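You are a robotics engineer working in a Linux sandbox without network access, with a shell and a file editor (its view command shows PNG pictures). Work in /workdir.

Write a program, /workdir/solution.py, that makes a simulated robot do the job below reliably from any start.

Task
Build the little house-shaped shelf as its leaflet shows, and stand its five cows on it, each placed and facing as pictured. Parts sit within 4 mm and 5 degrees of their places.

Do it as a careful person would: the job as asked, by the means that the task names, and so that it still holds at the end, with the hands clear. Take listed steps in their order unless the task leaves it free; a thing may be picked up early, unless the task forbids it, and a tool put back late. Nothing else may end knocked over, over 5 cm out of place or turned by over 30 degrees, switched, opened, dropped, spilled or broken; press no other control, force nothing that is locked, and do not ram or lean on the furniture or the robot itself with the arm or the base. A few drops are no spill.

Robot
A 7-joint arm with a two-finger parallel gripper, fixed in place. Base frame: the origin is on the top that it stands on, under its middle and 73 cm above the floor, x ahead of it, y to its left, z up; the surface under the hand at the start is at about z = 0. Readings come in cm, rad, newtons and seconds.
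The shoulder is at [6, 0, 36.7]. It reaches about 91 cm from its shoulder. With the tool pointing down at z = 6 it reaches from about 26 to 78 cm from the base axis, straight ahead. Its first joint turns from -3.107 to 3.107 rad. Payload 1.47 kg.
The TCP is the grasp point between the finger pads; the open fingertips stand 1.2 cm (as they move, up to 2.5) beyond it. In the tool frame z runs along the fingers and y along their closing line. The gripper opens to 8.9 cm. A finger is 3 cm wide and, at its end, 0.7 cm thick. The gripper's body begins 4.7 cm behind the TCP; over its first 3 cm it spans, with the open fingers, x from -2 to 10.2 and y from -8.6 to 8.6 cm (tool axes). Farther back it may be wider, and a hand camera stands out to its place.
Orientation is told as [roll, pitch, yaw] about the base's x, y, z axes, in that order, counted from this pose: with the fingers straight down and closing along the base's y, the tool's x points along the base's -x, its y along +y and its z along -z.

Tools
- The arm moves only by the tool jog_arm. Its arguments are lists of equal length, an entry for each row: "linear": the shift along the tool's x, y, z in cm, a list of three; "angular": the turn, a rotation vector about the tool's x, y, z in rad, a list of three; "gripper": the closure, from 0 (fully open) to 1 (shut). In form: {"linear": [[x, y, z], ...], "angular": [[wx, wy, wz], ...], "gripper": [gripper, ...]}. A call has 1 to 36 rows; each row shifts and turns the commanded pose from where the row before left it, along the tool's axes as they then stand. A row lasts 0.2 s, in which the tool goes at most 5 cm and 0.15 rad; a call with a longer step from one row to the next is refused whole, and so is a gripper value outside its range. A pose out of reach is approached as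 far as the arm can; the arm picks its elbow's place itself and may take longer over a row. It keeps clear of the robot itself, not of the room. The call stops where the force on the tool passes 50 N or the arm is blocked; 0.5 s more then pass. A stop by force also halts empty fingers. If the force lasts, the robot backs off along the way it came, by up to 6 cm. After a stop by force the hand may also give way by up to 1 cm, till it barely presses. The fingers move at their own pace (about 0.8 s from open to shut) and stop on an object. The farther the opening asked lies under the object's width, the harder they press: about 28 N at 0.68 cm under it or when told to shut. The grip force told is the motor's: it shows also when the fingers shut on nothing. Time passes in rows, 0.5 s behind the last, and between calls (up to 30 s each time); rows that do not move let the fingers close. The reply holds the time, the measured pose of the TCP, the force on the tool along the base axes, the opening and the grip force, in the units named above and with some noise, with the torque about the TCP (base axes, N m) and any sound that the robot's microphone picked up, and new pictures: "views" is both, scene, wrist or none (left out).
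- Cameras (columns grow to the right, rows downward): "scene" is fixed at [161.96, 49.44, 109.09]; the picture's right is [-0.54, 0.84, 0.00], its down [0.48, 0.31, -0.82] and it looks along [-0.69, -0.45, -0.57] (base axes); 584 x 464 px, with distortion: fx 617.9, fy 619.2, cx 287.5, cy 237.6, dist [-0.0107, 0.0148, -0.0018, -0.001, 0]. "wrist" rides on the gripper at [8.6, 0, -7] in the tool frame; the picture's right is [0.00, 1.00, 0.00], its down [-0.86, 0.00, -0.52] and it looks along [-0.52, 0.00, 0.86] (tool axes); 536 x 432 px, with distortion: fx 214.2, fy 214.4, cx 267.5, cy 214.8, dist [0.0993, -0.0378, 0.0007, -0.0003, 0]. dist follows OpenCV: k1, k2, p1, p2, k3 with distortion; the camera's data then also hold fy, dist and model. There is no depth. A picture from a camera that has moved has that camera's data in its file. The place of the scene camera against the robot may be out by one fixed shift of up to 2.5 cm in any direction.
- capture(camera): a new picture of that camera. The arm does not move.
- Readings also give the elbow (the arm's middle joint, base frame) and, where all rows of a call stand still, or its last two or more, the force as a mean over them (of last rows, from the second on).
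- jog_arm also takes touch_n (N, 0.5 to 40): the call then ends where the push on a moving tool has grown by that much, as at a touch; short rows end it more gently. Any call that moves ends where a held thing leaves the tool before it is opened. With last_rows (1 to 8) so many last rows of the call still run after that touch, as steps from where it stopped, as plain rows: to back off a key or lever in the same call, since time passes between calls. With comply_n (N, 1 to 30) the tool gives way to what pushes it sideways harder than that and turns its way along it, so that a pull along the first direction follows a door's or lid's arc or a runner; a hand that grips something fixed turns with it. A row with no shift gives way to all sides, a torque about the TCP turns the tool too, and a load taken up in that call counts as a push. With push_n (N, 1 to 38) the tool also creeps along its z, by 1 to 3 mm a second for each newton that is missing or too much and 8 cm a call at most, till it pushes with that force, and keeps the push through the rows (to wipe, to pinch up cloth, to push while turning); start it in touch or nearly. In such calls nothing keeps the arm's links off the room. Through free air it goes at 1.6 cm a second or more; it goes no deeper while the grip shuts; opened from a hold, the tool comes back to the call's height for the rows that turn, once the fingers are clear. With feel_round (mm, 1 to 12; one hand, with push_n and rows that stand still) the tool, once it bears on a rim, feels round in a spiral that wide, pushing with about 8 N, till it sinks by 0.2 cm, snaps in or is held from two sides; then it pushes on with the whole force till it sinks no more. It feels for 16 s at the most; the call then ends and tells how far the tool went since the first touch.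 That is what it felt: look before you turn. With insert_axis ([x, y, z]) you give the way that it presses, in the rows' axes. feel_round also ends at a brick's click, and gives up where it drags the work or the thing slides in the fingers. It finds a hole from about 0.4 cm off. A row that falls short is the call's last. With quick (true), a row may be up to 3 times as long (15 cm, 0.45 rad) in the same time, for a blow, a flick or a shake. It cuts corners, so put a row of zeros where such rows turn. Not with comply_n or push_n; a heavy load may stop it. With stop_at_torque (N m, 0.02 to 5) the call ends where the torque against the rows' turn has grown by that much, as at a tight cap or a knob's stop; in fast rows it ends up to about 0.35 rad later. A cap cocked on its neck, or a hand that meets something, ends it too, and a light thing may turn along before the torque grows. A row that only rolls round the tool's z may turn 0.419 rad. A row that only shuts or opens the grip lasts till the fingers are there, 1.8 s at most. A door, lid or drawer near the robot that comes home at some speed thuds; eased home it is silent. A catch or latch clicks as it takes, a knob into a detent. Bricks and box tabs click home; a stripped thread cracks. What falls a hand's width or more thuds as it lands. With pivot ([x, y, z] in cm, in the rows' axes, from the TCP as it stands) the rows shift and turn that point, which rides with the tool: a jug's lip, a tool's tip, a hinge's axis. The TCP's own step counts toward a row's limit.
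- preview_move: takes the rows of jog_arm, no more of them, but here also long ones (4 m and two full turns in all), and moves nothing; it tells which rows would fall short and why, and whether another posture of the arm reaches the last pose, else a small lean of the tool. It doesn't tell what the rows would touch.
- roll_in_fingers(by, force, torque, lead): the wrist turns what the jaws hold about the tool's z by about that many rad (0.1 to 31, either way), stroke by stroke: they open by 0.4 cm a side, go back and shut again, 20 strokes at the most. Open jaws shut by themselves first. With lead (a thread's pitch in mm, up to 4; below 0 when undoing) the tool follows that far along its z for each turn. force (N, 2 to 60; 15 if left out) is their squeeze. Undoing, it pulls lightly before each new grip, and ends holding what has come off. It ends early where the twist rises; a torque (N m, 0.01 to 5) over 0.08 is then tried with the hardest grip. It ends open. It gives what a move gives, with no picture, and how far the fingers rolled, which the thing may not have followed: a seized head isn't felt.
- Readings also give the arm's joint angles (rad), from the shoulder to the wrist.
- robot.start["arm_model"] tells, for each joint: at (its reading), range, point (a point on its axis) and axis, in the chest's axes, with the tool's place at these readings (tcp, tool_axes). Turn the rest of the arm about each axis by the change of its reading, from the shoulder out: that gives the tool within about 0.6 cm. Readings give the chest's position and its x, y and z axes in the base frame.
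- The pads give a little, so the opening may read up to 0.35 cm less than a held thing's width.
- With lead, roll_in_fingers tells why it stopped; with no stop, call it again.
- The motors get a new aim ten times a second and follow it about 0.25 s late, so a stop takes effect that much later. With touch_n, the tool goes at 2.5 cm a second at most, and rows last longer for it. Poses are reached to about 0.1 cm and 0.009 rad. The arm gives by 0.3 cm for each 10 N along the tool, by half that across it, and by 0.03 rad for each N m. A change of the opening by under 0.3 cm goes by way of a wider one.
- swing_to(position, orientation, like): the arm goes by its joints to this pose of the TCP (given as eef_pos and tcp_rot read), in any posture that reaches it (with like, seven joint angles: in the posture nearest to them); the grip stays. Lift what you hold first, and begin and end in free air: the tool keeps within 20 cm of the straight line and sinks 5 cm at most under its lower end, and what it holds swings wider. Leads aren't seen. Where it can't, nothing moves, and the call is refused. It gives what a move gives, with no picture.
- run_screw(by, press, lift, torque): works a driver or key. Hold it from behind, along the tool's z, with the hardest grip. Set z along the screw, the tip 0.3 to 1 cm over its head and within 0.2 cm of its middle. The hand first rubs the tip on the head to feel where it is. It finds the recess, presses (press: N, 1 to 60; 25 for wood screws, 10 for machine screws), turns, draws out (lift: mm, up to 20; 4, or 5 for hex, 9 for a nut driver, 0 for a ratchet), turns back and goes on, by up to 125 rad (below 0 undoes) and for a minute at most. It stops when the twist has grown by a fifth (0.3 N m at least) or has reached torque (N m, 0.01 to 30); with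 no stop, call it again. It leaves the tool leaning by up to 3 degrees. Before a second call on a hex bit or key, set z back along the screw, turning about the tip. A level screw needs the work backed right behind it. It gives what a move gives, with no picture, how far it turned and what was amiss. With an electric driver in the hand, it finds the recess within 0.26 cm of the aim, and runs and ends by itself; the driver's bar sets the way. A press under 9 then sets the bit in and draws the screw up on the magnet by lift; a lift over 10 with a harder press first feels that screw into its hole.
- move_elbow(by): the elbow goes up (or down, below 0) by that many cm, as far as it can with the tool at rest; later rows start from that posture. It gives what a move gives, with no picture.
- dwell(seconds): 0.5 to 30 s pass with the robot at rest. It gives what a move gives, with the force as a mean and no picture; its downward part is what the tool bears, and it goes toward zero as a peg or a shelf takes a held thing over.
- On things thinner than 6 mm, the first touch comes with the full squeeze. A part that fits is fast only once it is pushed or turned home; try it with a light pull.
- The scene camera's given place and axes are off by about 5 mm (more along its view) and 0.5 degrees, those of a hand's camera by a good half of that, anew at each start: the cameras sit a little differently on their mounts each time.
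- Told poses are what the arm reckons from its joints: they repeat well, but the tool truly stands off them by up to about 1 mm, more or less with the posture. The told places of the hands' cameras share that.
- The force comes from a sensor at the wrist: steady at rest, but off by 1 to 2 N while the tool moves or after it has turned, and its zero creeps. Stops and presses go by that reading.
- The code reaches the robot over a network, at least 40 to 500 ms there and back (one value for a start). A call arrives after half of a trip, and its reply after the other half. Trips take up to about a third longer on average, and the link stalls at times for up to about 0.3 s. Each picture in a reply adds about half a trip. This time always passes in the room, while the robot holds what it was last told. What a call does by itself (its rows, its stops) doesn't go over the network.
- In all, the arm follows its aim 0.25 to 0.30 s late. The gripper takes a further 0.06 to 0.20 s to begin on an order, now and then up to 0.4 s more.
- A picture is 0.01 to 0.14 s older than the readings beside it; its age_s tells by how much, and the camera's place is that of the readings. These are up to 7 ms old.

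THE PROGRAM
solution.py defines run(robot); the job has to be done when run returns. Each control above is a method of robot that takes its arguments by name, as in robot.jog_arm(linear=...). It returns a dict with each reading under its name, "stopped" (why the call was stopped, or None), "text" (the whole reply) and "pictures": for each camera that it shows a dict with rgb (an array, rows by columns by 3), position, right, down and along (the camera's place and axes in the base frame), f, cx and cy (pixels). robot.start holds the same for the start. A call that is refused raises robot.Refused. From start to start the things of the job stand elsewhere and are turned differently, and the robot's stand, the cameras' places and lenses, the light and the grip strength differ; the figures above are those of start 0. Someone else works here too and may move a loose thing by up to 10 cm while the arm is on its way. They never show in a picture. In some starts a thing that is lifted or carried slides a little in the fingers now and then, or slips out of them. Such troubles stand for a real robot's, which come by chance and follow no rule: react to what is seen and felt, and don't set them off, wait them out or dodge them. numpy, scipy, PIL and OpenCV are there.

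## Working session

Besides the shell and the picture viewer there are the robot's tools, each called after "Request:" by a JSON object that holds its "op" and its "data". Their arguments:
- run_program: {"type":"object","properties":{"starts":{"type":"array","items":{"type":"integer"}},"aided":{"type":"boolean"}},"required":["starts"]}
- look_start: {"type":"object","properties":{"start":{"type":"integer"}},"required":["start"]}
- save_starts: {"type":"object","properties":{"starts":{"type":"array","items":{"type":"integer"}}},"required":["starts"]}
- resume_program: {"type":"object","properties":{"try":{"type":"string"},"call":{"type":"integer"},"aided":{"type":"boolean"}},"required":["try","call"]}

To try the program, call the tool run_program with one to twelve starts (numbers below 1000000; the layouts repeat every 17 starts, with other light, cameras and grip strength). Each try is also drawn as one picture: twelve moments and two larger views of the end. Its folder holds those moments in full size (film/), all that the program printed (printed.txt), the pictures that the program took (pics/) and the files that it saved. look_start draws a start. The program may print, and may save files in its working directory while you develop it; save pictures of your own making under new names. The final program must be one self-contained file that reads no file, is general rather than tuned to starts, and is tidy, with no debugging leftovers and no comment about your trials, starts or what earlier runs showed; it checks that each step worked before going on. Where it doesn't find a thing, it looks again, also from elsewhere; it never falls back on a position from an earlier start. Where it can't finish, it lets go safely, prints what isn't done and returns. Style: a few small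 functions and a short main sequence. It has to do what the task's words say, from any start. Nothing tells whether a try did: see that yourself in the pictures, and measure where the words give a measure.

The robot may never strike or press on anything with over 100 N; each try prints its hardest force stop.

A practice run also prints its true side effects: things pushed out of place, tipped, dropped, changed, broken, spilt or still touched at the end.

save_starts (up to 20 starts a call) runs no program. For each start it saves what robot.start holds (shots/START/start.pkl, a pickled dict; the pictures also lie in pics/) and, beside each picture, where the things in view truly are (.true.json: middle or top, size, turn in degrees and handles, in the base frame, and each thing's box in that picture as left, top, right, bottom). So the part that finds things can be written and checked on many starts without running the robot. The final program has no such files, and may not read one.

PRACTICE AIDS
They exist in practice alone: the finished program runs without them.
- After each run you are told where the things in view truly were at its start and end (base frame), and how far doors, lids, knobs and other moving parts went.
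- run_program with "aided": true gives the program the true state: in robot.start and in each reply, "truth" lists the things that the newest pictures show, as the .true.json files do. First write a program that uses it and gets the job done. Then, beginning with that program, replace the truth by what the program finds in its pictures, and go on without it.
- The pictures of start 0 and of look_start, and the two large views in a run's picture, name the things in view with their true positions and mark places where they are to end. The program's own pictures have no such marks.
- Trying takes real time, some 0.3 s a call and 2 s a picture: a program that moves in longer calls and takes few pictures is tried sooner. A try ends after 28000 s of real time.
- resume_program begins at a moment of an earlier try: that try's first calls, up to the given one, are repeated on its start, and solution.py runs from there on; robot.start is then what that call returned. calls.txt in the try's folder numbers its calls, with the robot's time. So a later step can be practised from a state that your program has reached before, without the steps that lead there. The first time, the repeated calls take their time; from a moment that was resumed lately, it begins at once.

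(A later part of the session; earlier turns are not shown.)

Request:
{"op": "run_program", "data": {"starts": [13,1,3], "aided": true}}

```text
start 13: the program ran to its end; ended at 223 s after 91 calls; force stops 0; side effects: none; picture: runs/009_start13/film.png
truly, at the start (base frame, cm): green plinth middle [41.6, -6.2, 1.1], turned -134.0 degrees; grooved side board middle [23.6, 9.0, 1.7], turned -128.0 degrees; grooved side board middle [30.6, 3.4, 1.7], turned -128.0 degrees; pointed back slat middle [52.9, -29.7, 1.3], turned -30.0 degrees; pointed back slat middle [58.7, -33.0, 1.3], turned -30.0 degrees; pointed back slat middle [64.6, -36.3, 1.3], turned -30.0 degrees; sliding shelf board middle [44.7, -19.2, 0.5], turned 56.0 degrees; slotted top board middle [40.5, 17.5, 0.5], turned -49.0 degrees; gable roof middle [78.0, -16.1, 5.6], turned 129.0 degrees; little black cow middle [63.0, 1.9, 2.4], turned -119.0 degrees; little pink cow middle [53.8, -9.4, 2.4], turned 163.0 degrees; little brown cow middle [63.3, -5.8, 2.4], turned -130.0 degrees; little white cow middle [46.7, 27.8, 2.4], turned 153.0 degrees; little yellow cow middle [55.7, 5.8, 2.4], turned 153.0 degrees; pine batten frame middle [58.6, -33.3, 0.5], turned -30.0 degrees; pine batten frame middle [27.0, 6.1, 0.5], turned -38.0 degrees
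truly, at the end (base frame, cm): green plinth middle [41.6, -6.2, 1.1], turned -134.0 degrees; grooved side board middle [47.3, 0.4, 9.4], turned -134.0 degrees; grooved side board middle [35.1, -12.2, 9.4], turned 46.0 degrees; pointed back slat middle [52.9, -29.7, 1.3], turned -30.0 degrees; pointed back slat middle [58.7, -33.0, 1.3], turned -30.0 degrees; pointed back slat middle [64.6, -36.3, 1.3], turned -30.0 degrees; sliding shelf board middle [44.7, -19.2, 0.5], turned 56.0 degrees; slotted top board middle [40.5, 17.5, 0.5], turned -49.0 degrees; gable roof middle [78.0, -16.1, 5.6], turned 129.0 degrees; little black cow middle [43.8, -3.3, 4.6], turned -137.0 degrees; little pink cow middle [53.8, -9.4, 2.4], turned 163.0 degrees; little brown cow middle [63.3, -5.8, 2.4], turned -130.0 degrees; little white cow middle [46.7, 27.8, 2.4], turned 153.0 degrees; little yellow cow middle [55.7, 5.8, 2.4], turned 153.0 degrees; pine batten frame middle [27.0, 6.1, 0.5], turned -38.0 degrees; cow shelf leaflet middle [71.0, 15.1, 13.3], turned -45.0 degrees
n f
    r=getattr(s.r,name)(**k); s.n+=1; b=s.b
           ~~~~~~~~~~~~^^
Refused: row 1 steps farther than a row can; nothing moved

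start 1: the program ran to its end; ended at 450 s after 179 calls; force stops 1, the hardest at 52 N; side effects: none; picture: runs/009_start1/film.png
truly, at the start (base frame, cm): green plinth middle [35.3, -31.2, 1.1], turned 178.0 degrees; grooved side board middle [62.3, -15.1, 1.7], turned 101.0 degrees; grooved side board middle [53.5, -16.8, 1.7], turned 101.0 degrees; pointed back slat middle [13.4, -26.2, 1.3], turned 159.0 degrees; pointed back slat middle [7.1, -23.8, 1.3], turned 159.0 degrees; pointed back slat middle [0.9, -21.4, 1.3], turned 159.0 degrees; sliding shelf board middle [33.7, -10.2, 0.5], turned 146.0 degrees; slotted top board middle [67.3, -35.2, 0.5], turned 163.0 degrees; gable roof middle [8.7, -45.4, 5.6], turned -179.0 degrees; little black cow middle [51.5, -39.6, 2.4], turned 62.0 degrees; little pink cow middle [60.2, -46.5, 2.4], turned -165.0 degrees; little brown cow middle [40.1, -22.3, 2.4], turned 7.0 degrees; little white cow middle [35.7, -44.7, 2.4], turned 109.0 degrees; little yellow cow middle [44.3, -43.5, 2.4], turned 170.0 degrees; cow shelf leaflet middle [35.1, -60.3, 13.3], turned -179.0 degrees; pine batten frame middle [7.2, -23.5, 0.5], turned 159.0 degrees
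truly, at the end (base frame, cm): green plinth middle [35.4, -31.4, 1.1], turned 178.0 degrees; grooved side board middle [34.3, -30.5, 2.9], turned -123.0 degrees; grooved side board middle [44.2, -31.3, 9.4], turned 178.0 degrees; pointed back slat middle [12.5, -24.1, 1.6], turned 174.0 degrees; pointed back slat middle [7.1, -23.8, 1.3], turned 159.0 degrees; pointed back slat middle [39.7, -40.2, 2.3], turned -1.0 degrees; sliding shelf board middle [34.6, -39.3, 0.5], turned -4.0 degrees; slotted top board middle [67.3, -35.2, 0.5], turned 163.0 degrees; gable roof middle [8.9, -36.6, 2.8], turned 175.0 degrees; little black cow middle [38.4, -29.5, 6.0], turned -175.0 degrees; little pink cow middle [31.4, -30.6, 6.0], turned -1.0 degrees; little brown cow middle [40.1, -22.3, 2.4], turned 7.0 degrees; little white cow middle [35.7, -44.7, 2.4], turned 109.0 degrees; little yellow cow middle [44.3, -43.5, 2.4], turned 170.0 degrees; pine batten frame middle [7.2, -23.5, 0.5], turned 159.0 degrees; cow shelf leaflet middle [35.1, -60.3, 13.3], turned -179.0 degrees
           ~~~~~~~~~~^^^^^^^^^^^^^^^^^^^^^^^^^^^^^^^^^^^^^^^^^^^^^^^^^^^^^^^^^^^^^^^^^^^^^^^^^^^^^^^^^^^^^^^^^^^^^^^^^^
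  File "solution.py", line 280, in follow
    raise Setback(stopped)
<run_path>.Setback: stopped in row 7: the held thing left the tool; the commanded pose is now the measured one

start 3: the program ran to its end; ended at 896 s after 405 calls; force stops 1, the hardest at 50 N; side effects: none; picture: runs/009_start3/film.png
truly, at the start (base frame, cm): green plinth middle [44.6, -27.3, 1.1], turned -177.0 degrees; grooved side board middle [77.6, -17.1, 1.7], turned 103.0 degrees; grooved side board middle [68.8, -19.2, 1.7], turned 103.0 degrees; pointed back slat middle [25.3, -17.7, 1.3], turned -178.0 degrees; pointed back slat middle [18.6, -18.0, 1.3], turned -178.0 degrees; pointed back slat middle [11.9, -18.2, 1.3], turned -178.0 degrees; sliding shelf board middle [55.8, -6.7, 0.5], turned 88.0 degrees; slotted top board middle [74.9, -36.4, 0.5], turned -180.0 degrees; gable roof middle [20.7, -37.4, 5.6], turned -179.0 degrees; little black cow middle [38.1, -3.8, 2.4], turned -32.0 degrees; little pink cow middle [70.6, -45.5, 2.4], turned -150.0 degrees; little brown cow middle [36.5, -17.6, 2.4], turned -145.0 degrees; little white cow middle [37.3, -38.7, 2.4], turned 110.0 degrees; little yellow cow middle [46.3, -39.2, 2.4], turned 1.0 degrees; cow shelf leaflet middle [43.7, -53.9, 13.3], turned -179.0 degrees; pine batten frame middle [18.6, -17.7, 0.5], turned -178.0 degrees
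truly, at the end (base frame, cm): green plinth middle [42.9, -27.4, 1.1], turned -176.0 degrees; grooved side board middle [24.8, -29.9, 1.7], turned -176.0 degrees; grooved side board middle [51.3, -26.2, 9.4], turned -176.0 degrees; pointed back slat middle [48.4, -30.2, 9.3], turned 4.0 degrees; pointed back slat middle [19.2, -17.3, 1.3], turned 171.0 degrees; pointed back slat middle [29.6, -22.7, 1.8], turned -51.0 degrees; sliding shelf board middle [39.6, -21.4, 2.4], turned 47.0 degrees; slotted top board middle [74.0, -40.5, 0.5], turned 175.0 degrees; gable roof middle [45.7, -25.9, 15.4], turned -1.0 degrees; little black cow middle [46.3, -24.0, 4.6], turned 170.0 degrees; little white cow middle [42.8, -24.3, 3.9], turned -78.0 degrees; cow shelf leaflet middle [43.7, -53.9, 13.3], turned -179.0 degrees; pine batten frame middle [18.5, -17.6, 0.5], turned -178.0 degrees; pine batten frame middle [73.2, -18.0, 0.5], turned -167.0 degrees
```

```bash
cd /workdir; ls; ls runs | tail; wc -l src/*.py dev/*.py; cat mk.sh
```

```text
dev
mk.sh
pics
runs
shots
solution.py
src
start0
v
008_start13
008_start15
008_start2
008_start3
008_start5
008_start6
008_start9
009_start1
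009_start13
009_start3
  204 src/a_geom.py
   88 src/b_arm.py
  161 src/c_vis.py
  250 src/d_bench.py
  107 src/e_skill.py
   32 dev/base.py
   20 dev/col.py
   30 dev/col2.py
   41 dev/cowfit.py
   24 dev/e1.py
   20 dev/e2.py
   26 dev/e3.py
    4 dev/ed.py
   40 dev/hook.py
   66 dev/kin.py
   12 dev/lay.py
   10 dev/leaf.py
   50 dev/leaf2.py
   53 dev/leaf3.py
    9 dev/maps.py
   51 dev/meas.py
   36 dev/meas2.py
    2 dev/p.py
   12 dev/tight.py
   29 dev/tp.py
   31 dev/tv.py
   15 dev/vis.py
 1423 total
cd /workdir; cat src/*.py dev/hook.py "$@" > solution.py; python -c "import ast;ast.parse(open('solution.py').read())"
```

```bash
cd /workdir; cat src/a_geom.py src/b_arm.py
```

```text
"""Builds the house-shaped cow shelf in the order of its leaflet.

Parts are found by fitting their shapes to the hand camera's pictures. Lengths are in cm and
poses are 4 x 4 matrices. In the plinth's frame x is to the right, y to the back and z up.
"""
from collections import namedtuple
from functools import cache, cached_property, partial
from itertools import chain, compress, product

import cv2
import numpy as np
from numpy.linalg import inv, norm
from scipy.optimize import least_squares
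from scipy.spatial import ConvexHull, cKDTree
from scipy.spatial.transform import Rotation


class Setback(Exception):
    """A step did not go as planned."""


# ---------------------------------------------------------------- geometry

def pose(x=0, y=0, z=0, yaw=0, pitch=0, roll=0):
    return screw([x, y, z, *Rotation.from_euler("ZYX", [yaw, pitch, roll], degrees=True).as_rotvec()])


def screw(six):
    """The pose made of a shift and a rotation vector."""
    result = np.eye(4)
    result[:3, 3], result[:3, :3] = six[:3], Rotation.from_rotvec(six[3:6]).as_matrix()
    return result


def offset(a, b):
    """The shift and the rotation vector that lead from pose a to pose b, in a's axes."""
    step = inv(a) @ b
    return step[..., :3, 3], Rotation.from_matrix(step[..., :3, :3]).as_rotvec()


def near(a, b, cm, degrees):
    shift, turn = offset(a, b)
    return norm(shift) < cm and norm(turn) < np.radians(degrees)


def apply(poses, points):
    return np.asarray(points) @ poses[..., :3, :3].swapaxes(-1, -2) + poses[..., None, :3, 3]


def box(xs, ys, zs):
    return list(product(xs, ys, zs))


def both(value):
    return -value, value


def prism(half_width, *profile):
    return [(x, y, z) for x, z in profile for y in both(half_width)]


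def capsule(*spheres):
    rays = np.array([ray for ray in product((-1, 0, 1), repeat=3) if any(ray)])
    return np.vstack([middle + radius * rays / norm(rays, axis=1)[:, None] for *middle, radius in spheres])


def mirrored(solids, signs):
    return solids + [np.multiply(solid, signs) for solid in solids]


def skin(solids, spacing):
    """Points all over the surface of some convex solids."""
    points = []
    for hull in map(ConvexHull, solids):
        for corners in hull.points[hull.simplices]:
            n = int(norm(np.ptp(corners, axis=0)) / spacing) + 1
            i, j = np.triu_indices(n + 1)
            points.append(np.c_[i, j - i, n - j] @ corners / n)
    points = np.vstack([*solids, *points])
    return points[np.unique(np.round(points / spacing), axis=0, return_index=True)[1]]


# ---------------------------------------------------------------- the hand and the kit

DOWN = pose(pitch=180)
OVER = pose(roll=180)
ROBOT_STAND = [box(both(14), (-10.5, 24), (9, 10)), box((-13, -8), (17.5, 22.5), (99, 100))]


def fingertip(opening):
    """How far the fingers reach beyond the TCP."""
    return np.sqrt(5.7 ** 2 - (opening / 2 - 0.83) ** 2) - 3.2


def hand_solids(opening):
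    y, z = opening / 2, fingertip(opening)
    finger = [box(both(1.55), (y, y + 0.7), (z - 4.2, z - 0.2)) + box(both(1.35), (y, y + 0.7), [z]),
              box(both(0.8), (y, y + 1.5), (z - 4.7, z - 1.05)),
              box(both(1.45), (y + 0.65, y + 1.6), (z - 5.3, z - 4.2)) + box(both(1.9), (0.8, 1.8), [-7.9]),
              box(both(1), [y + 1.8], [z - 4.6]) + box(both(1), (1, 5.3), [-10])
              + box(both(1), [5.55 + 0.76 * y], (-3.55 - 0.76 * y, -4.5 - 0.76 * y))]
    body = [box(both(2.2), both(3.8), [-4.7]) + box(both(3.75), both(4), [-15.5]),
            box(both(4), both(4), (-29, -15.5)), box((-5.6, -3), both(2), (-12.4, -8.65))]
    camera = [prism(1.25, (8, -8.2), (10.2, -7), (11.3, -8.9), (9.2, -10.2)),
              prism(0.5, (3.3, -12.6), (8.4, -9.1), (9, -9.9), (3.9, -13.4))]
    return mirrored(finger, (1, -1, 1)) + body + camera


@cache
def hand_skin(opening):
    return skin(hand_solids(opening), 0.5)


class Grasp:
    """The tool's pose in a part's frame, and the part's width between the pads."""

    def __init__(self, tool, width):
        self.tool, self.width = tool, width


def grasps(width, spots, leans, rolls=(0,), frame=np.eye(4)):
    """Ways to pinch a part along its y, the best first.

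    The pads' lowest corner lies at a spot (x, z). The hand leans toward +x and rolls toward -y.
    """
    return [Grasp(frame @ pose(roll=roll) @ pose(x, 0, z, pitch=lean)
                  @ pose(-1.55 * np.sign(lean), 0, fingertip(width), yaw=turn) @ DOWN, width)
            for turn, (x, z), lean, roll in product((0, 180), spots, leans, rolls)]


class Kind:
    """A sort of part: its shape, how it may rest, the grasps to mount it and those to shift it."""

    def __init__(self, name, colours, solids, rests, firm=(), rough=(), cuts=()):
        self.name, self.colours, self.solids, self.rests = name, colours, solids, rests
        self.firm, self.rough, self.cuts = list(firm), list(rough), cuts

    @cached_property
    def skin(self):
        return skin(self.solids, 0.25)


def cow(colour, **patches):
    trunk, head = (0.44, 0, 0), (1.39, 0, 1.41)
    legs = [capsule((hoof, 0.54, -1.95, 0.45), (hip, 0.46, -0.6, 0.52)) for hoof, hip in ((-1.61, -1.77), (0.93, 0.61))]
    solids = [capsule((-1.46, 0, 0, 1.02), (*trunk, 1)), capsule((*trunk, 0.7), (*head, 0.7)),
              capsule((*head, 0.9), (2.1, 0, 1.13, 0.58)), box((1.25, 1.55), both(1.4), (1.7, 2))]
    nose_to_rump = [grasp for turn in both(90)
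                    for grasp in grasps(5.3, [(0.85, -0.4)], (45, 35, 55), (0, 10, -10), frame=pose(0.12, 0, 0.5, pitch=-17.6) @ pose(yaw=turn))]
    return Kind(colour + " cow", {"pink": 0.3, **patches, colour: 1}, solids + mirrored(legs, (1, -1, 1)),
                [pose(z=2.39), pose(z=1.05, roll=90), pose(z=1.05, roll=-90)],
                grasps(2, [(-0.15, -0.95)], (18, 24, 12), (0, 13, -13, 17, -17)),
                grasps(2, [(-1.8, -1.4)], (-20, -40), (0, 15, -15)) + nose_to_rump)


PLINTH = Kind("plinth", {"green": 1}, [box(both(11), both(4.7), (0, 2.2))], [pose()],
              cuts=box((-6, -5, -1, 0, 1, 5, 6), (2.6, 3.3), [2.2]))
SIDE = Kind("side board", {"green": 1},
            [box((-7.2, 6.6), both(2.8), (-0.7, 0.1)), box((-7.2, -0.85), both(2.8), both(0.7)),
             box((0.23, 6.6), both(2.8), both(0.7)),
             box((-8.68, -7.2), both(2), both(0.5)) + box([-8.8], both(1.88), both(0.38)),
             box((6.6, 8.5), both(1.1), both(0.5)) + box([8.8], both(0.8), both(0.2))],
            [pose(z=z, roll=roll) for roll in (0, 180) for z in (0.7, 1.7)],
            [grasp for frame in (pose(), OVER) for grasp in grasps(5.6, [(2, -0.65), (5.3, -0.65)], (45, 55, 35), frame=frame)],
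            grasps(5.6, [(-3, -0.55), (3, -0.55)], (0, 30, -30)) + grasps(5.6, [(-3, -0.4), (-6, -0.4)], [0], both(15))
            + grasps(4, [(-9, -0.4)], [0], both(20)) + grasps(2.2, [(8.4, -0.45)], [0], both(28)),
            cuts=box((-0.85, 0.23), (-2, -1, 0, 1, 2), [0.7]))
SLAT = Kind("slat", {"slat": 1}, [box((-8.8, 7.2), both(1.8), both(0.3)) + box([8.8], [0], both(0.3))],
            [pose(z=0.3), pose(z=1.3)],
            grasps(3.6, [(6.6, -1.1), (7.1, -1.1)], (62, 55, 45, 35)), grasps(3.6, [(0, -0.22)], [0]))
SHELF = Kind("shelf board", {"green": 1},
             [box(both(8.65), both(2.55), both(0.5)) + box(both(8.4), both(2.8), both(0.25))], [pose(z=0.5)],
             grasps(5.6, [(0, -0.4), (3.8, -0.4), (-3.8, -0.4)], (0, 12, -12, 25, -25)),
             grasps(5.6, [(6.5, -0.4), (-6.5, -0.4)], (0, 30, -30)))
TOP = Kind("top board", {"green": 1}, [box(both(10.4), both(2.8), both(0.5))], [pose(z=0.5)],
           grasps(5.6, [(2.6, -0.45), (-2.6, -0.45)], (42, -42)) + grasps(5.6, [(9, -0.4), (-9, -0.4)], [0]),
           grasps(5.6, [(0, -0.4), (7, -0.4), (-7, -0.4)], (0, 30, -30))
           + [grasp for x in both(10.26) for grasp in grasps(1, [(0, -0.35)], both(42), frame=pose(x, yaw=90))])
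ROOF = Kind("roof", {"roof": 1},
            mirrored([prism(2.8, (0, 11.2), (0, 10), (11.5, 0.25), (12.1, 0.95)), box((7.5, 10.4), both(2.8), (0, 1.2))], (-1, 1, 1)),
            [pose(), pose(0, 5.6, 2.8, roll=90)],
            grasps(5.6, [(0, 8.2)], (0, 20, -20, 40, -40)), grasps(5.6, [(6, 3.5), (-6, 3.5)], (0, 30, -30)))
BLACK, PINK, BROWN, WHITE, YELLOW = cow("black"), cow("pink"), cow("brown", white=0.4), cow("white", black=0.4), cow("yellow")
LEAFLET = Kind("leaflet", {"white": 1, "slat": 0.5}, [prism(21, (-9.65, 0), (3.85, 26.5), (4, 26.4), (-9.4, 0))], [pose()])
WALL = [box((12, 16), both(60), (59, 60))]

Step = namedtuple("Step", "kind homes lead_in shy room")


def step(kind, x, y, z, yaws, pitch=0, lead_in=(0, 0, 1.5), shy=0, room=0.25):
    """A part's place on the plinth, with the turns that look alike, and from where it goes in."""
    return Step(kind, [pose(x, y, z, yaw, pitch) for yaw in yaws], pose(*lead_in), pose(z=shy), room)


STEPS = [step(SIDE, -8.8, -0.5, 9.4, [180], -90, (0, 0, 3)), step(SIDE, 8.8, -0.5, 9.4, [0], -90, (0, 0, 3)),
         step(BLACK, -4, -0.5, 4.59, [0]), step(PINK, 4, -0.5, 4.59, [180]),
         step(SHELF, 0, -0.5, 9.1, [0, 180], 0, (0, -8, 0), room=1),
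         *[step(SLAT, x, 2.95, 9.4, [90, -90], -90, (0, 0, 10.5), 0.6, 0.1) for x in (-5.2, 5.2, 0)],
         step(BROWN, -4, -0.5, 11.99, [0]), step(WHITE, 4, -0.5, 11.99, [180]),
         step(TOP, 0, -0.5, 16.5, [0, 180], 0, (0, 0, 3.5), room=0.1),
         step(YELLOW, 0, -0.5, 19.39, [0]),
         step(ROOF, 0, -0.5, 17, [0, 180], 0, (0, 0, 2.5))]


# ---------------------------------------------------------------- the arm

class Arm:
    """The robot's kinematics and its plain moves."""

    def __init__(self, robot):
        self.robot, self.reply, self.closure = robot, robot.start, 0.0
        self.model = {key: np.array(robot.start["arm_model"][key], float) for key in ("at", "range", "axis", "point")}
        self.model["axis"] /= norm(self.model["axis"], axis=1)[:, None]
        self.model["point"] += robot.start["chest position"]
        self.first = self.aim = self.tool

    @property
    def tool(self):
        return pose(*self.reply["eef_pos"], *np.degrees(self.reply["tcp_rot"])[::-1]) @ DOWN

    @property
    def joints(self):
        return np.array(self.reply["joint angles"])

    @property
    def opening(self):
        return round(self.reply["width"], 1)

    def forward(self, postures):
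        """The tool's poses, and the joints' axes and places, for some postures."""
        moved, axes, points = np.tile(np.eye(4), (len(postures), 1, 1)), [], []
        for axis, point, angles in zip(self.model["axis"], self.model["point"], (postures - self.model["at"]).T):
            axes.append(moved[:, :3, :3] @ axis)
            points.append(apply(moved, [point])[:, 0])
            moved[:, :3, :3] = moved[:, :3, :3] @ Rotation.from_rotvec(np.outer(angles, axis)).as_matrix()
            moved[:, :3, 3] = points[-1] - moved[:, :3, :3] @ point
        return moved @ self.first, np.stack(axes, 1), np.stack(points, 1)

    def solve(self, goals):
        """Elbow-up postures for some poses of the tool, and which of them get there with ease."""
        goals = np.array(goals)
        low, high = self.model["range"].T + [[0.08], [-0.08]]
        low[[1, 3]] = -0.9, 0.6
        wrist = apply(goals, [(0, 0, -24)])[:, 0] - self.model["point"][0]
        postures, keenness = np.tile([0, 0.3, 0, 1.6, 0, 1.2, 0], (len(goals), 1)), np.array([1, 1, 0.4, 1, 1, 1, 1])
        postures[:, 0] = np.arctan2(wrist[:, 1], wrist[:, 0])
        for turn in range(50):
            tools, axes, points = self.forward(postures)
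            miss = np.c_[(goals - tools)[:, :3, 3] / 30, Rotation.from_matrix((goals @ inv(tools))[:, :3, :3]).as_rotvec()]
            if turn < 3:
                postures[:, 6] += (miss[:, 3:] * axes[:, 6]).sum(axis=1)
                continue
            slopes = np.dstack([np.cross(axes, tools[:, None, :3, 3] - points) / 30, axes]) * keenness[:, None]
            change = (slopes @ np.linalg.solve(slopes.swapaxes(1, 2) @ slopes + 0.002 * np.eye(6), miss[..., None]))[..., 0] * keenness
            postures += change / np.maximum(1, abs(change).max(axis=1) / 0.3)[:, None]
            postures[:, :6] = np.clip(postures, low, high)[:, :6]
        postures[:, 6] = (postures[:, 6] + np.pi) % (2 * np.pi) - np.pi
        return np.clip(postures, low, high), (abs(miss).max(axis=1) < 0.002) & (abs(postures[:, 6]) < high[6])

    def rows(self, poses, **options):
        """Goes through the poses, one a row. Returns why it stopped early, or None."""
        for first in range(0, len(poses), 36):
            batch = np.array([self.aim, *poses[first:first + 36]])
            shifts, turns = offset(batch[:-1], batch[1:])
            self.reply = self.robot.jog_arm(linear=shifts.tolist(), angular=turns.tolist(),
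                                            gripper=[self.closure] * len(shifts), **options)
            self.aim = self.tool if self.reply["stopped"] else batch[-1]
            if self.reply["stopped"]:
                break
        return self.reply["stopped"]

    def follow(self, postures):
        """Takes the tool along a dense path of postures."""
        poses = np.array([self.aim, *self.forward(postures)[0]])
        shifts, turns = offset(poses[:-1], poses[1:])
        swing = abs(np.diff(postures, axis=0, prepend=postures[:1])).max(axis=1)
        time = np.cumsum(np.max([norm(shifts, axis=1) / 3, norm(turns, axis=1) / 0.1, swing / 0.12], axis=0))
        stopped = self.rows(poses[1:][np.r_[np.flatnonzero(np.diff(time // 1)), -1]])
        if stopped:
            raise Setback(stopped)

    def line(self, goal, pace=1.5, **options):
        """Goes straight to the goal at pace cm a row. Returns why it stopped early, or None."""
        six = np.r_[offset(self.aim, goal)]
        n = int(max(norm(six[:3]) / pace, norm(six[3:]) / 0.05)) + 1
        return self.rows([self.aim @ screw(six * (i + 1) / n) for i in range(n)], **options)

    def open(self, width):
        self.closure = float(np.clip(1 - width / 8.88, 0, 1))
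        self.rows([self.aim] * 4)
```

```bash
cd /workdir; cat src/c_vis.py
```

```text
# ---------------------------------------------------------------- seeing

# Log red/green, log green/blue and log brightness, each less that of the table's wood.
PALETTE = [("wood", 0, 0, 0), ("wood", 0.06, 0.09, -0.6), ("green", -0.55, -0.07, -0.2), ("green", -0.42, -0.03, -1.2),
           ("slat", -0.29, -0.35, 0), ("roof", 0.65, -0.48, -1.2), ("black", -0.08, -0.15, -1),
           ("white", -0.15, -0.23, 0.3), ("pink", 0.11, -0.23, 0), ("brown", 0.23, 0.03, -0.55),
           ("yellow", 0.06, 0.42, 0), ("blue", -0.45, -1, -1)]
COLOUR_SCALE = np.array([[8, 12, 0], [21, -14, 0], [0, 0, 2.5]])


def sample(image, pixels):
    """The image's values at fractional pixels; 0 outside."""
    at = np.float32(pixels).reshape(-1, pixels.shape[-2], 2)
    return cv2.remap(image, at, None, cv2.INTER_LINEAR).reshape(pixels.shape[:-1] + image.shape[2:])


class View:
    """A picture whose pixels are labelled by colour. The array mount corrects the camera's told place."""

    def __init__(self, picture, mount):
        self.picture, self.mount, self.told = picture, mount, np.eye(4)
        self.told[:3] = np.transpose([picture[key] for key in ("right", "down", "along", "position")])
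        self.rgb = cv2.GaussianBlur(np.float32(picture["rgb"]), (0, 0), 0.7)
        tone = np.log(self.rgb + 4) @ np.float32([[1, 0, 0], [-1, 1, 1], [0, -1, 0]])
        woody = ((tone > (0.1, 0.15, 3.8)) & (tone < (0.55, 0.7, 6))).all(axis=2)
        tone = (tone - np.median(tone[woody] if woody.any() else [(0.22, 0.3, 4.9)], axis=0)) @ COLOUR_SCALE.T
        self.label = cKDTree([COLOUR_SCALE @ entry[1:] for entry in PALETTE]).query(tone)[1]
        self.hand = np.zeros(self.label.shape, bool)

    def project(self, points):
        x, y, z = np.moveaxis(apply(inv(self.told @ screw(self.mount)), points), -1, 0)
        z = np.maximum(z, np.hypot(x, y) / 1.7)
        x, y, (k1, k2, p1, p2, _) = x / z, y / z, self.picture["dist"]
        r = x * x + y * y
        gain = 1 + k1 * r + k2 * r * r + 2 * p1 * y + 2 * p2 * x
        return np.stack([(x * gain + p2 * r) * self.picture["f"] + self.picture["cx"],
                         (y * gain + p1 * r) * self.picture["fy"] + self.picture["cy"]], axis=-1)

    def coloured(self, colours):
        return np.float32([colours.get(entry[0], 0) for entry in PALETTE])[self.label]

    def silhouette(self, solids, place, rim=0):
        mask = np.zeros(self.label.shape, np.uint8)
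        for solid in solids:
            corners = apply(place, solid)
            if len(corners) < 20:
                corners = np.linspace(corners[:, None], corners, 5).reshape(-1, 3)
            cv2.fillConvexPoly(mask, cv2.convexHull(np.int32(self.project(corners) * 16)), 1, shift=4)
        return cv2.dilate(mask, None, iterations=rim) > 0

    def outline(self, solids, place):
        """Points on the outline of some solids, in their frame, and the outward normals in the picture."""
        points, ahead = [], []
        for solid in solids:
            rays = apply(inv(self.told @ screw(self.mount)) @ place, solid)
            ring = np.array(solid)[cv2.convexHull(np.float32(rays[:, :2] / np.maximum(rays[:, 2:], 0.1)), returnPoints=False)[:, 0]]
            ring = np.vstack([ring, ring[:1]])
            way = np.r_[0, np.cumsum(norm(np.diff(ring, axis=0), axis=1))]
            for into, lead in ((points, 0), (ahead, 0.01)):
                into.extend(np.transpose([np.interp(np.arange(0.15, way[-1] - 0.02, 0.3) + lead, way, axis) for axis in ring.T]))
        pixels = self.project(apply(place, points))
        normals = (self.project(apply(place, ahead)) - pixels)[:, ::-1] * (1, -1)
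        normals /= norm(normals, axis=1)[:, None] + 1e-9
        outer = sample(np.float32(self.silhouette(solids, place)), pixels + 2 * normals) < 0.3
        return np.array(points)[outer], normals[outer]

    def edges(self, kind, place, clear, span):
        """Outline points in plain view, their normals, the edges found within span pixels, and the share in view."""
        points, normals = self.outline(kind.solids, place)
        across = self.project(apply(place, points))[:, None] + np.arange(-span - 2, span + 2.1, 0.25)[:, None] * normals[:, None]
        seen = sample(np.float32(clear), across)[:, 4 * span:-4 * span].min(axis=1) > 0.9
        own, rgb = sample(np.float32((self.coloured(kind.colours) > 0) & clear), across), sample(self.rgb, across)
        slope = norm(rgb[:, 10:-6] - rgb[:, 6:-10], axis=2) * (own[:, :-16] - own[:, 16:] > 0.4)
        peak = slope.argmax(axis=1)[:, None]
        weight = np.maximum(slope - 0.7 * slope.max(axis=1)[:, None], 1e-9) * (abs(np.arange(slope.shape[1]) - peak) < 6)
        found = (weight[..., None] * across[:, 8:-8]).sum(axis=1) / weight.sum(axis=1)[:, None]
        found[slope.max(axis=1) < 3] = np.nan
        return points[seen], normals[seen], found[seen], seen.mean()


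Match = namedtuple("Match", "place quality in_view")
RESTING = (3, 3, 0.05, 0.001, 0.001, 0.5)


def refine(kind, guess, sights, play=RESTING, axes=np.eye(4), spans=(6, 4, 2, 2), calibrate=False):
    """Fits a part's outline to the edges in some (view, clear pixels) pairs.

    play is how far the part may plausibly be off along and about the given axes.
    """
    frame, mount = axes.copy(), sights[0][0].mount
    if not axes[:3, 3].any():
        frame[:3, 3] = guess[:3, 3]
    scale = np.r_[play, [0.3] * 3, [0.01] * 3][:12 if calibrate else 6]
    state = np.r_[np.zeros(6), mount][:len(scale)] / scale

    def misses(state):
        if calibrate:
            mount[:] = (state * scale)[6:]
        place = frame @ screw(state * scale) @ inv(frame) @ guess
        return place, np.concatenate([((view.project(apply(place, points)) - found) * normals).sum(axis=1)
                                      for (view, _), (points, normals, found, _) in zip(sights, edges)])

    def residuals(state):
        miss = np.nan_to_num(misses(state)[1]) / (0.25 * span)
        return np.r_[np.sign(miss) * np.sqrt(np.log1p(miss ** 2)) * 0.4, state]

    place = guess
    for span in spans:
        edges = [view.edges(kind, place, clear, span) for view, clear in sights]
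        state = least_squares(residuals, state, method="lm", xtol=1e-4, ftol=1e-4).x
        place, miss = misses(state)
    inside = np.concatenate([view.coloured(kind.colours)[view.silhouette(kind.solids, place) & clear] for view, clear in sights])
    quality = (abs(miss) < 1.3).sum() / (len(miss) + 3) * min(1, 3 * (inside == 1).sum() / (len(inside) + 1))
    return Match(place, quality, max(entry[3] for entry in edges))


def candidates(kind, rest, sights, middle, radius):
    """The poses around a point that best explain where the part's colour is in the pictures."""
    body = apply(rest, kind.skin)
    cell = max(0.5, abs(body).max() / 22)
    size = int(radius / cell) + 30
    ground = np.moveaxis(np.mgrid[-size:size, -size:size] * cell, 0, -1) + middle[:2]
    cells = np.array([np.dstack([ground, np.full(ground.shape[:2], z)]) for z in np.arange(0, body[:, 2].max() + cell, cell)])
    votes = sum(sample(np.float32(np.dstack([view.coloured(kind.colours) * clear, clear])), view.project(cells))
                for view, clear in sights)
    share = (votes[..., 0] + 0.02) / (votes[..., 1] + 0.1)
    i, j = np.nonzero((share.max(axis=0) > 0.5) & (norm(ground - middle[:2], axis=2) < radius))
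    probes = np.random.default_rng(0).uniform(-28, 28, (20000, 2))
    gap, nearest = cKDTree(body[:, :2] / cell).query(probes, distance_upper_bound=3)

    def mean_share(chosen, yaw):
        x, y, z = np.int32(np.round(apply(pose(yaw=yaw), np.c_[probes[chosen], body[nearest[chosen], 2] / cell][:100]))).T
        return share[z, i[:, None] + x, j[:, None] + y].mean(axis=1)

    yaws, spots = np.arange(0, 360, 5), ground[i, j]
    score = np.array([mean_share(gap < 0.3, yaw) * (1 - mean_share(abs(gap - 2) < 0.8, yaw)) ** 2 for yaw in yaws])
    for _ in range(6 if len(spots) else 0):
        turn, spot = np.unravel_index(score.argmax(), score.shape)
        yield pose(*spots[spot], 0, yaws[turn]) @ rest
        score[np.ix_(np.cos(np.radians(yaws - yaws[turn])) > 0.6, norm(spots - spots[spot], axis=1) < 6 * cell)] = 0


def cuts_seen(kind, place, sights):
    """How well the slots or the groove that this pose would show are there in the pictures, from -1 to 1."""
    if not kind.cuts or place[2, 2] < 0.5:
        return 0
    contrast = []
    for view, clear in sights:
        pixels = view.project(apply(place, kind.cuts))
        relief = cv2.morphologyEx(np.log(view.rgb[..., 1] + 4), cv2.MORPH_GRADIENT, np.ones((3, 3)))
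        contrast.extend(sample(relief, pixels)[sample(np.float32(clear), pixels) > 0.9])
    return np.clip(np.mean(contrast) / 0.07 - 1, -1, 1) if contrast else 0


def search(kind, rests, sights, middle, radius):
    """The best match for a part within radius of a point."""
    matches = [refine(kind, guess, sights) for rest in rests for guess in candidates(kind, rest, sights, middle, radius)]
    return max(matches, default=Match(None, 0, 0),
               key=lambda match: match.quality * min(1, 1.5 * match.in_view) + 0.1 * cuts_seen(kind, match.place, sights))
```

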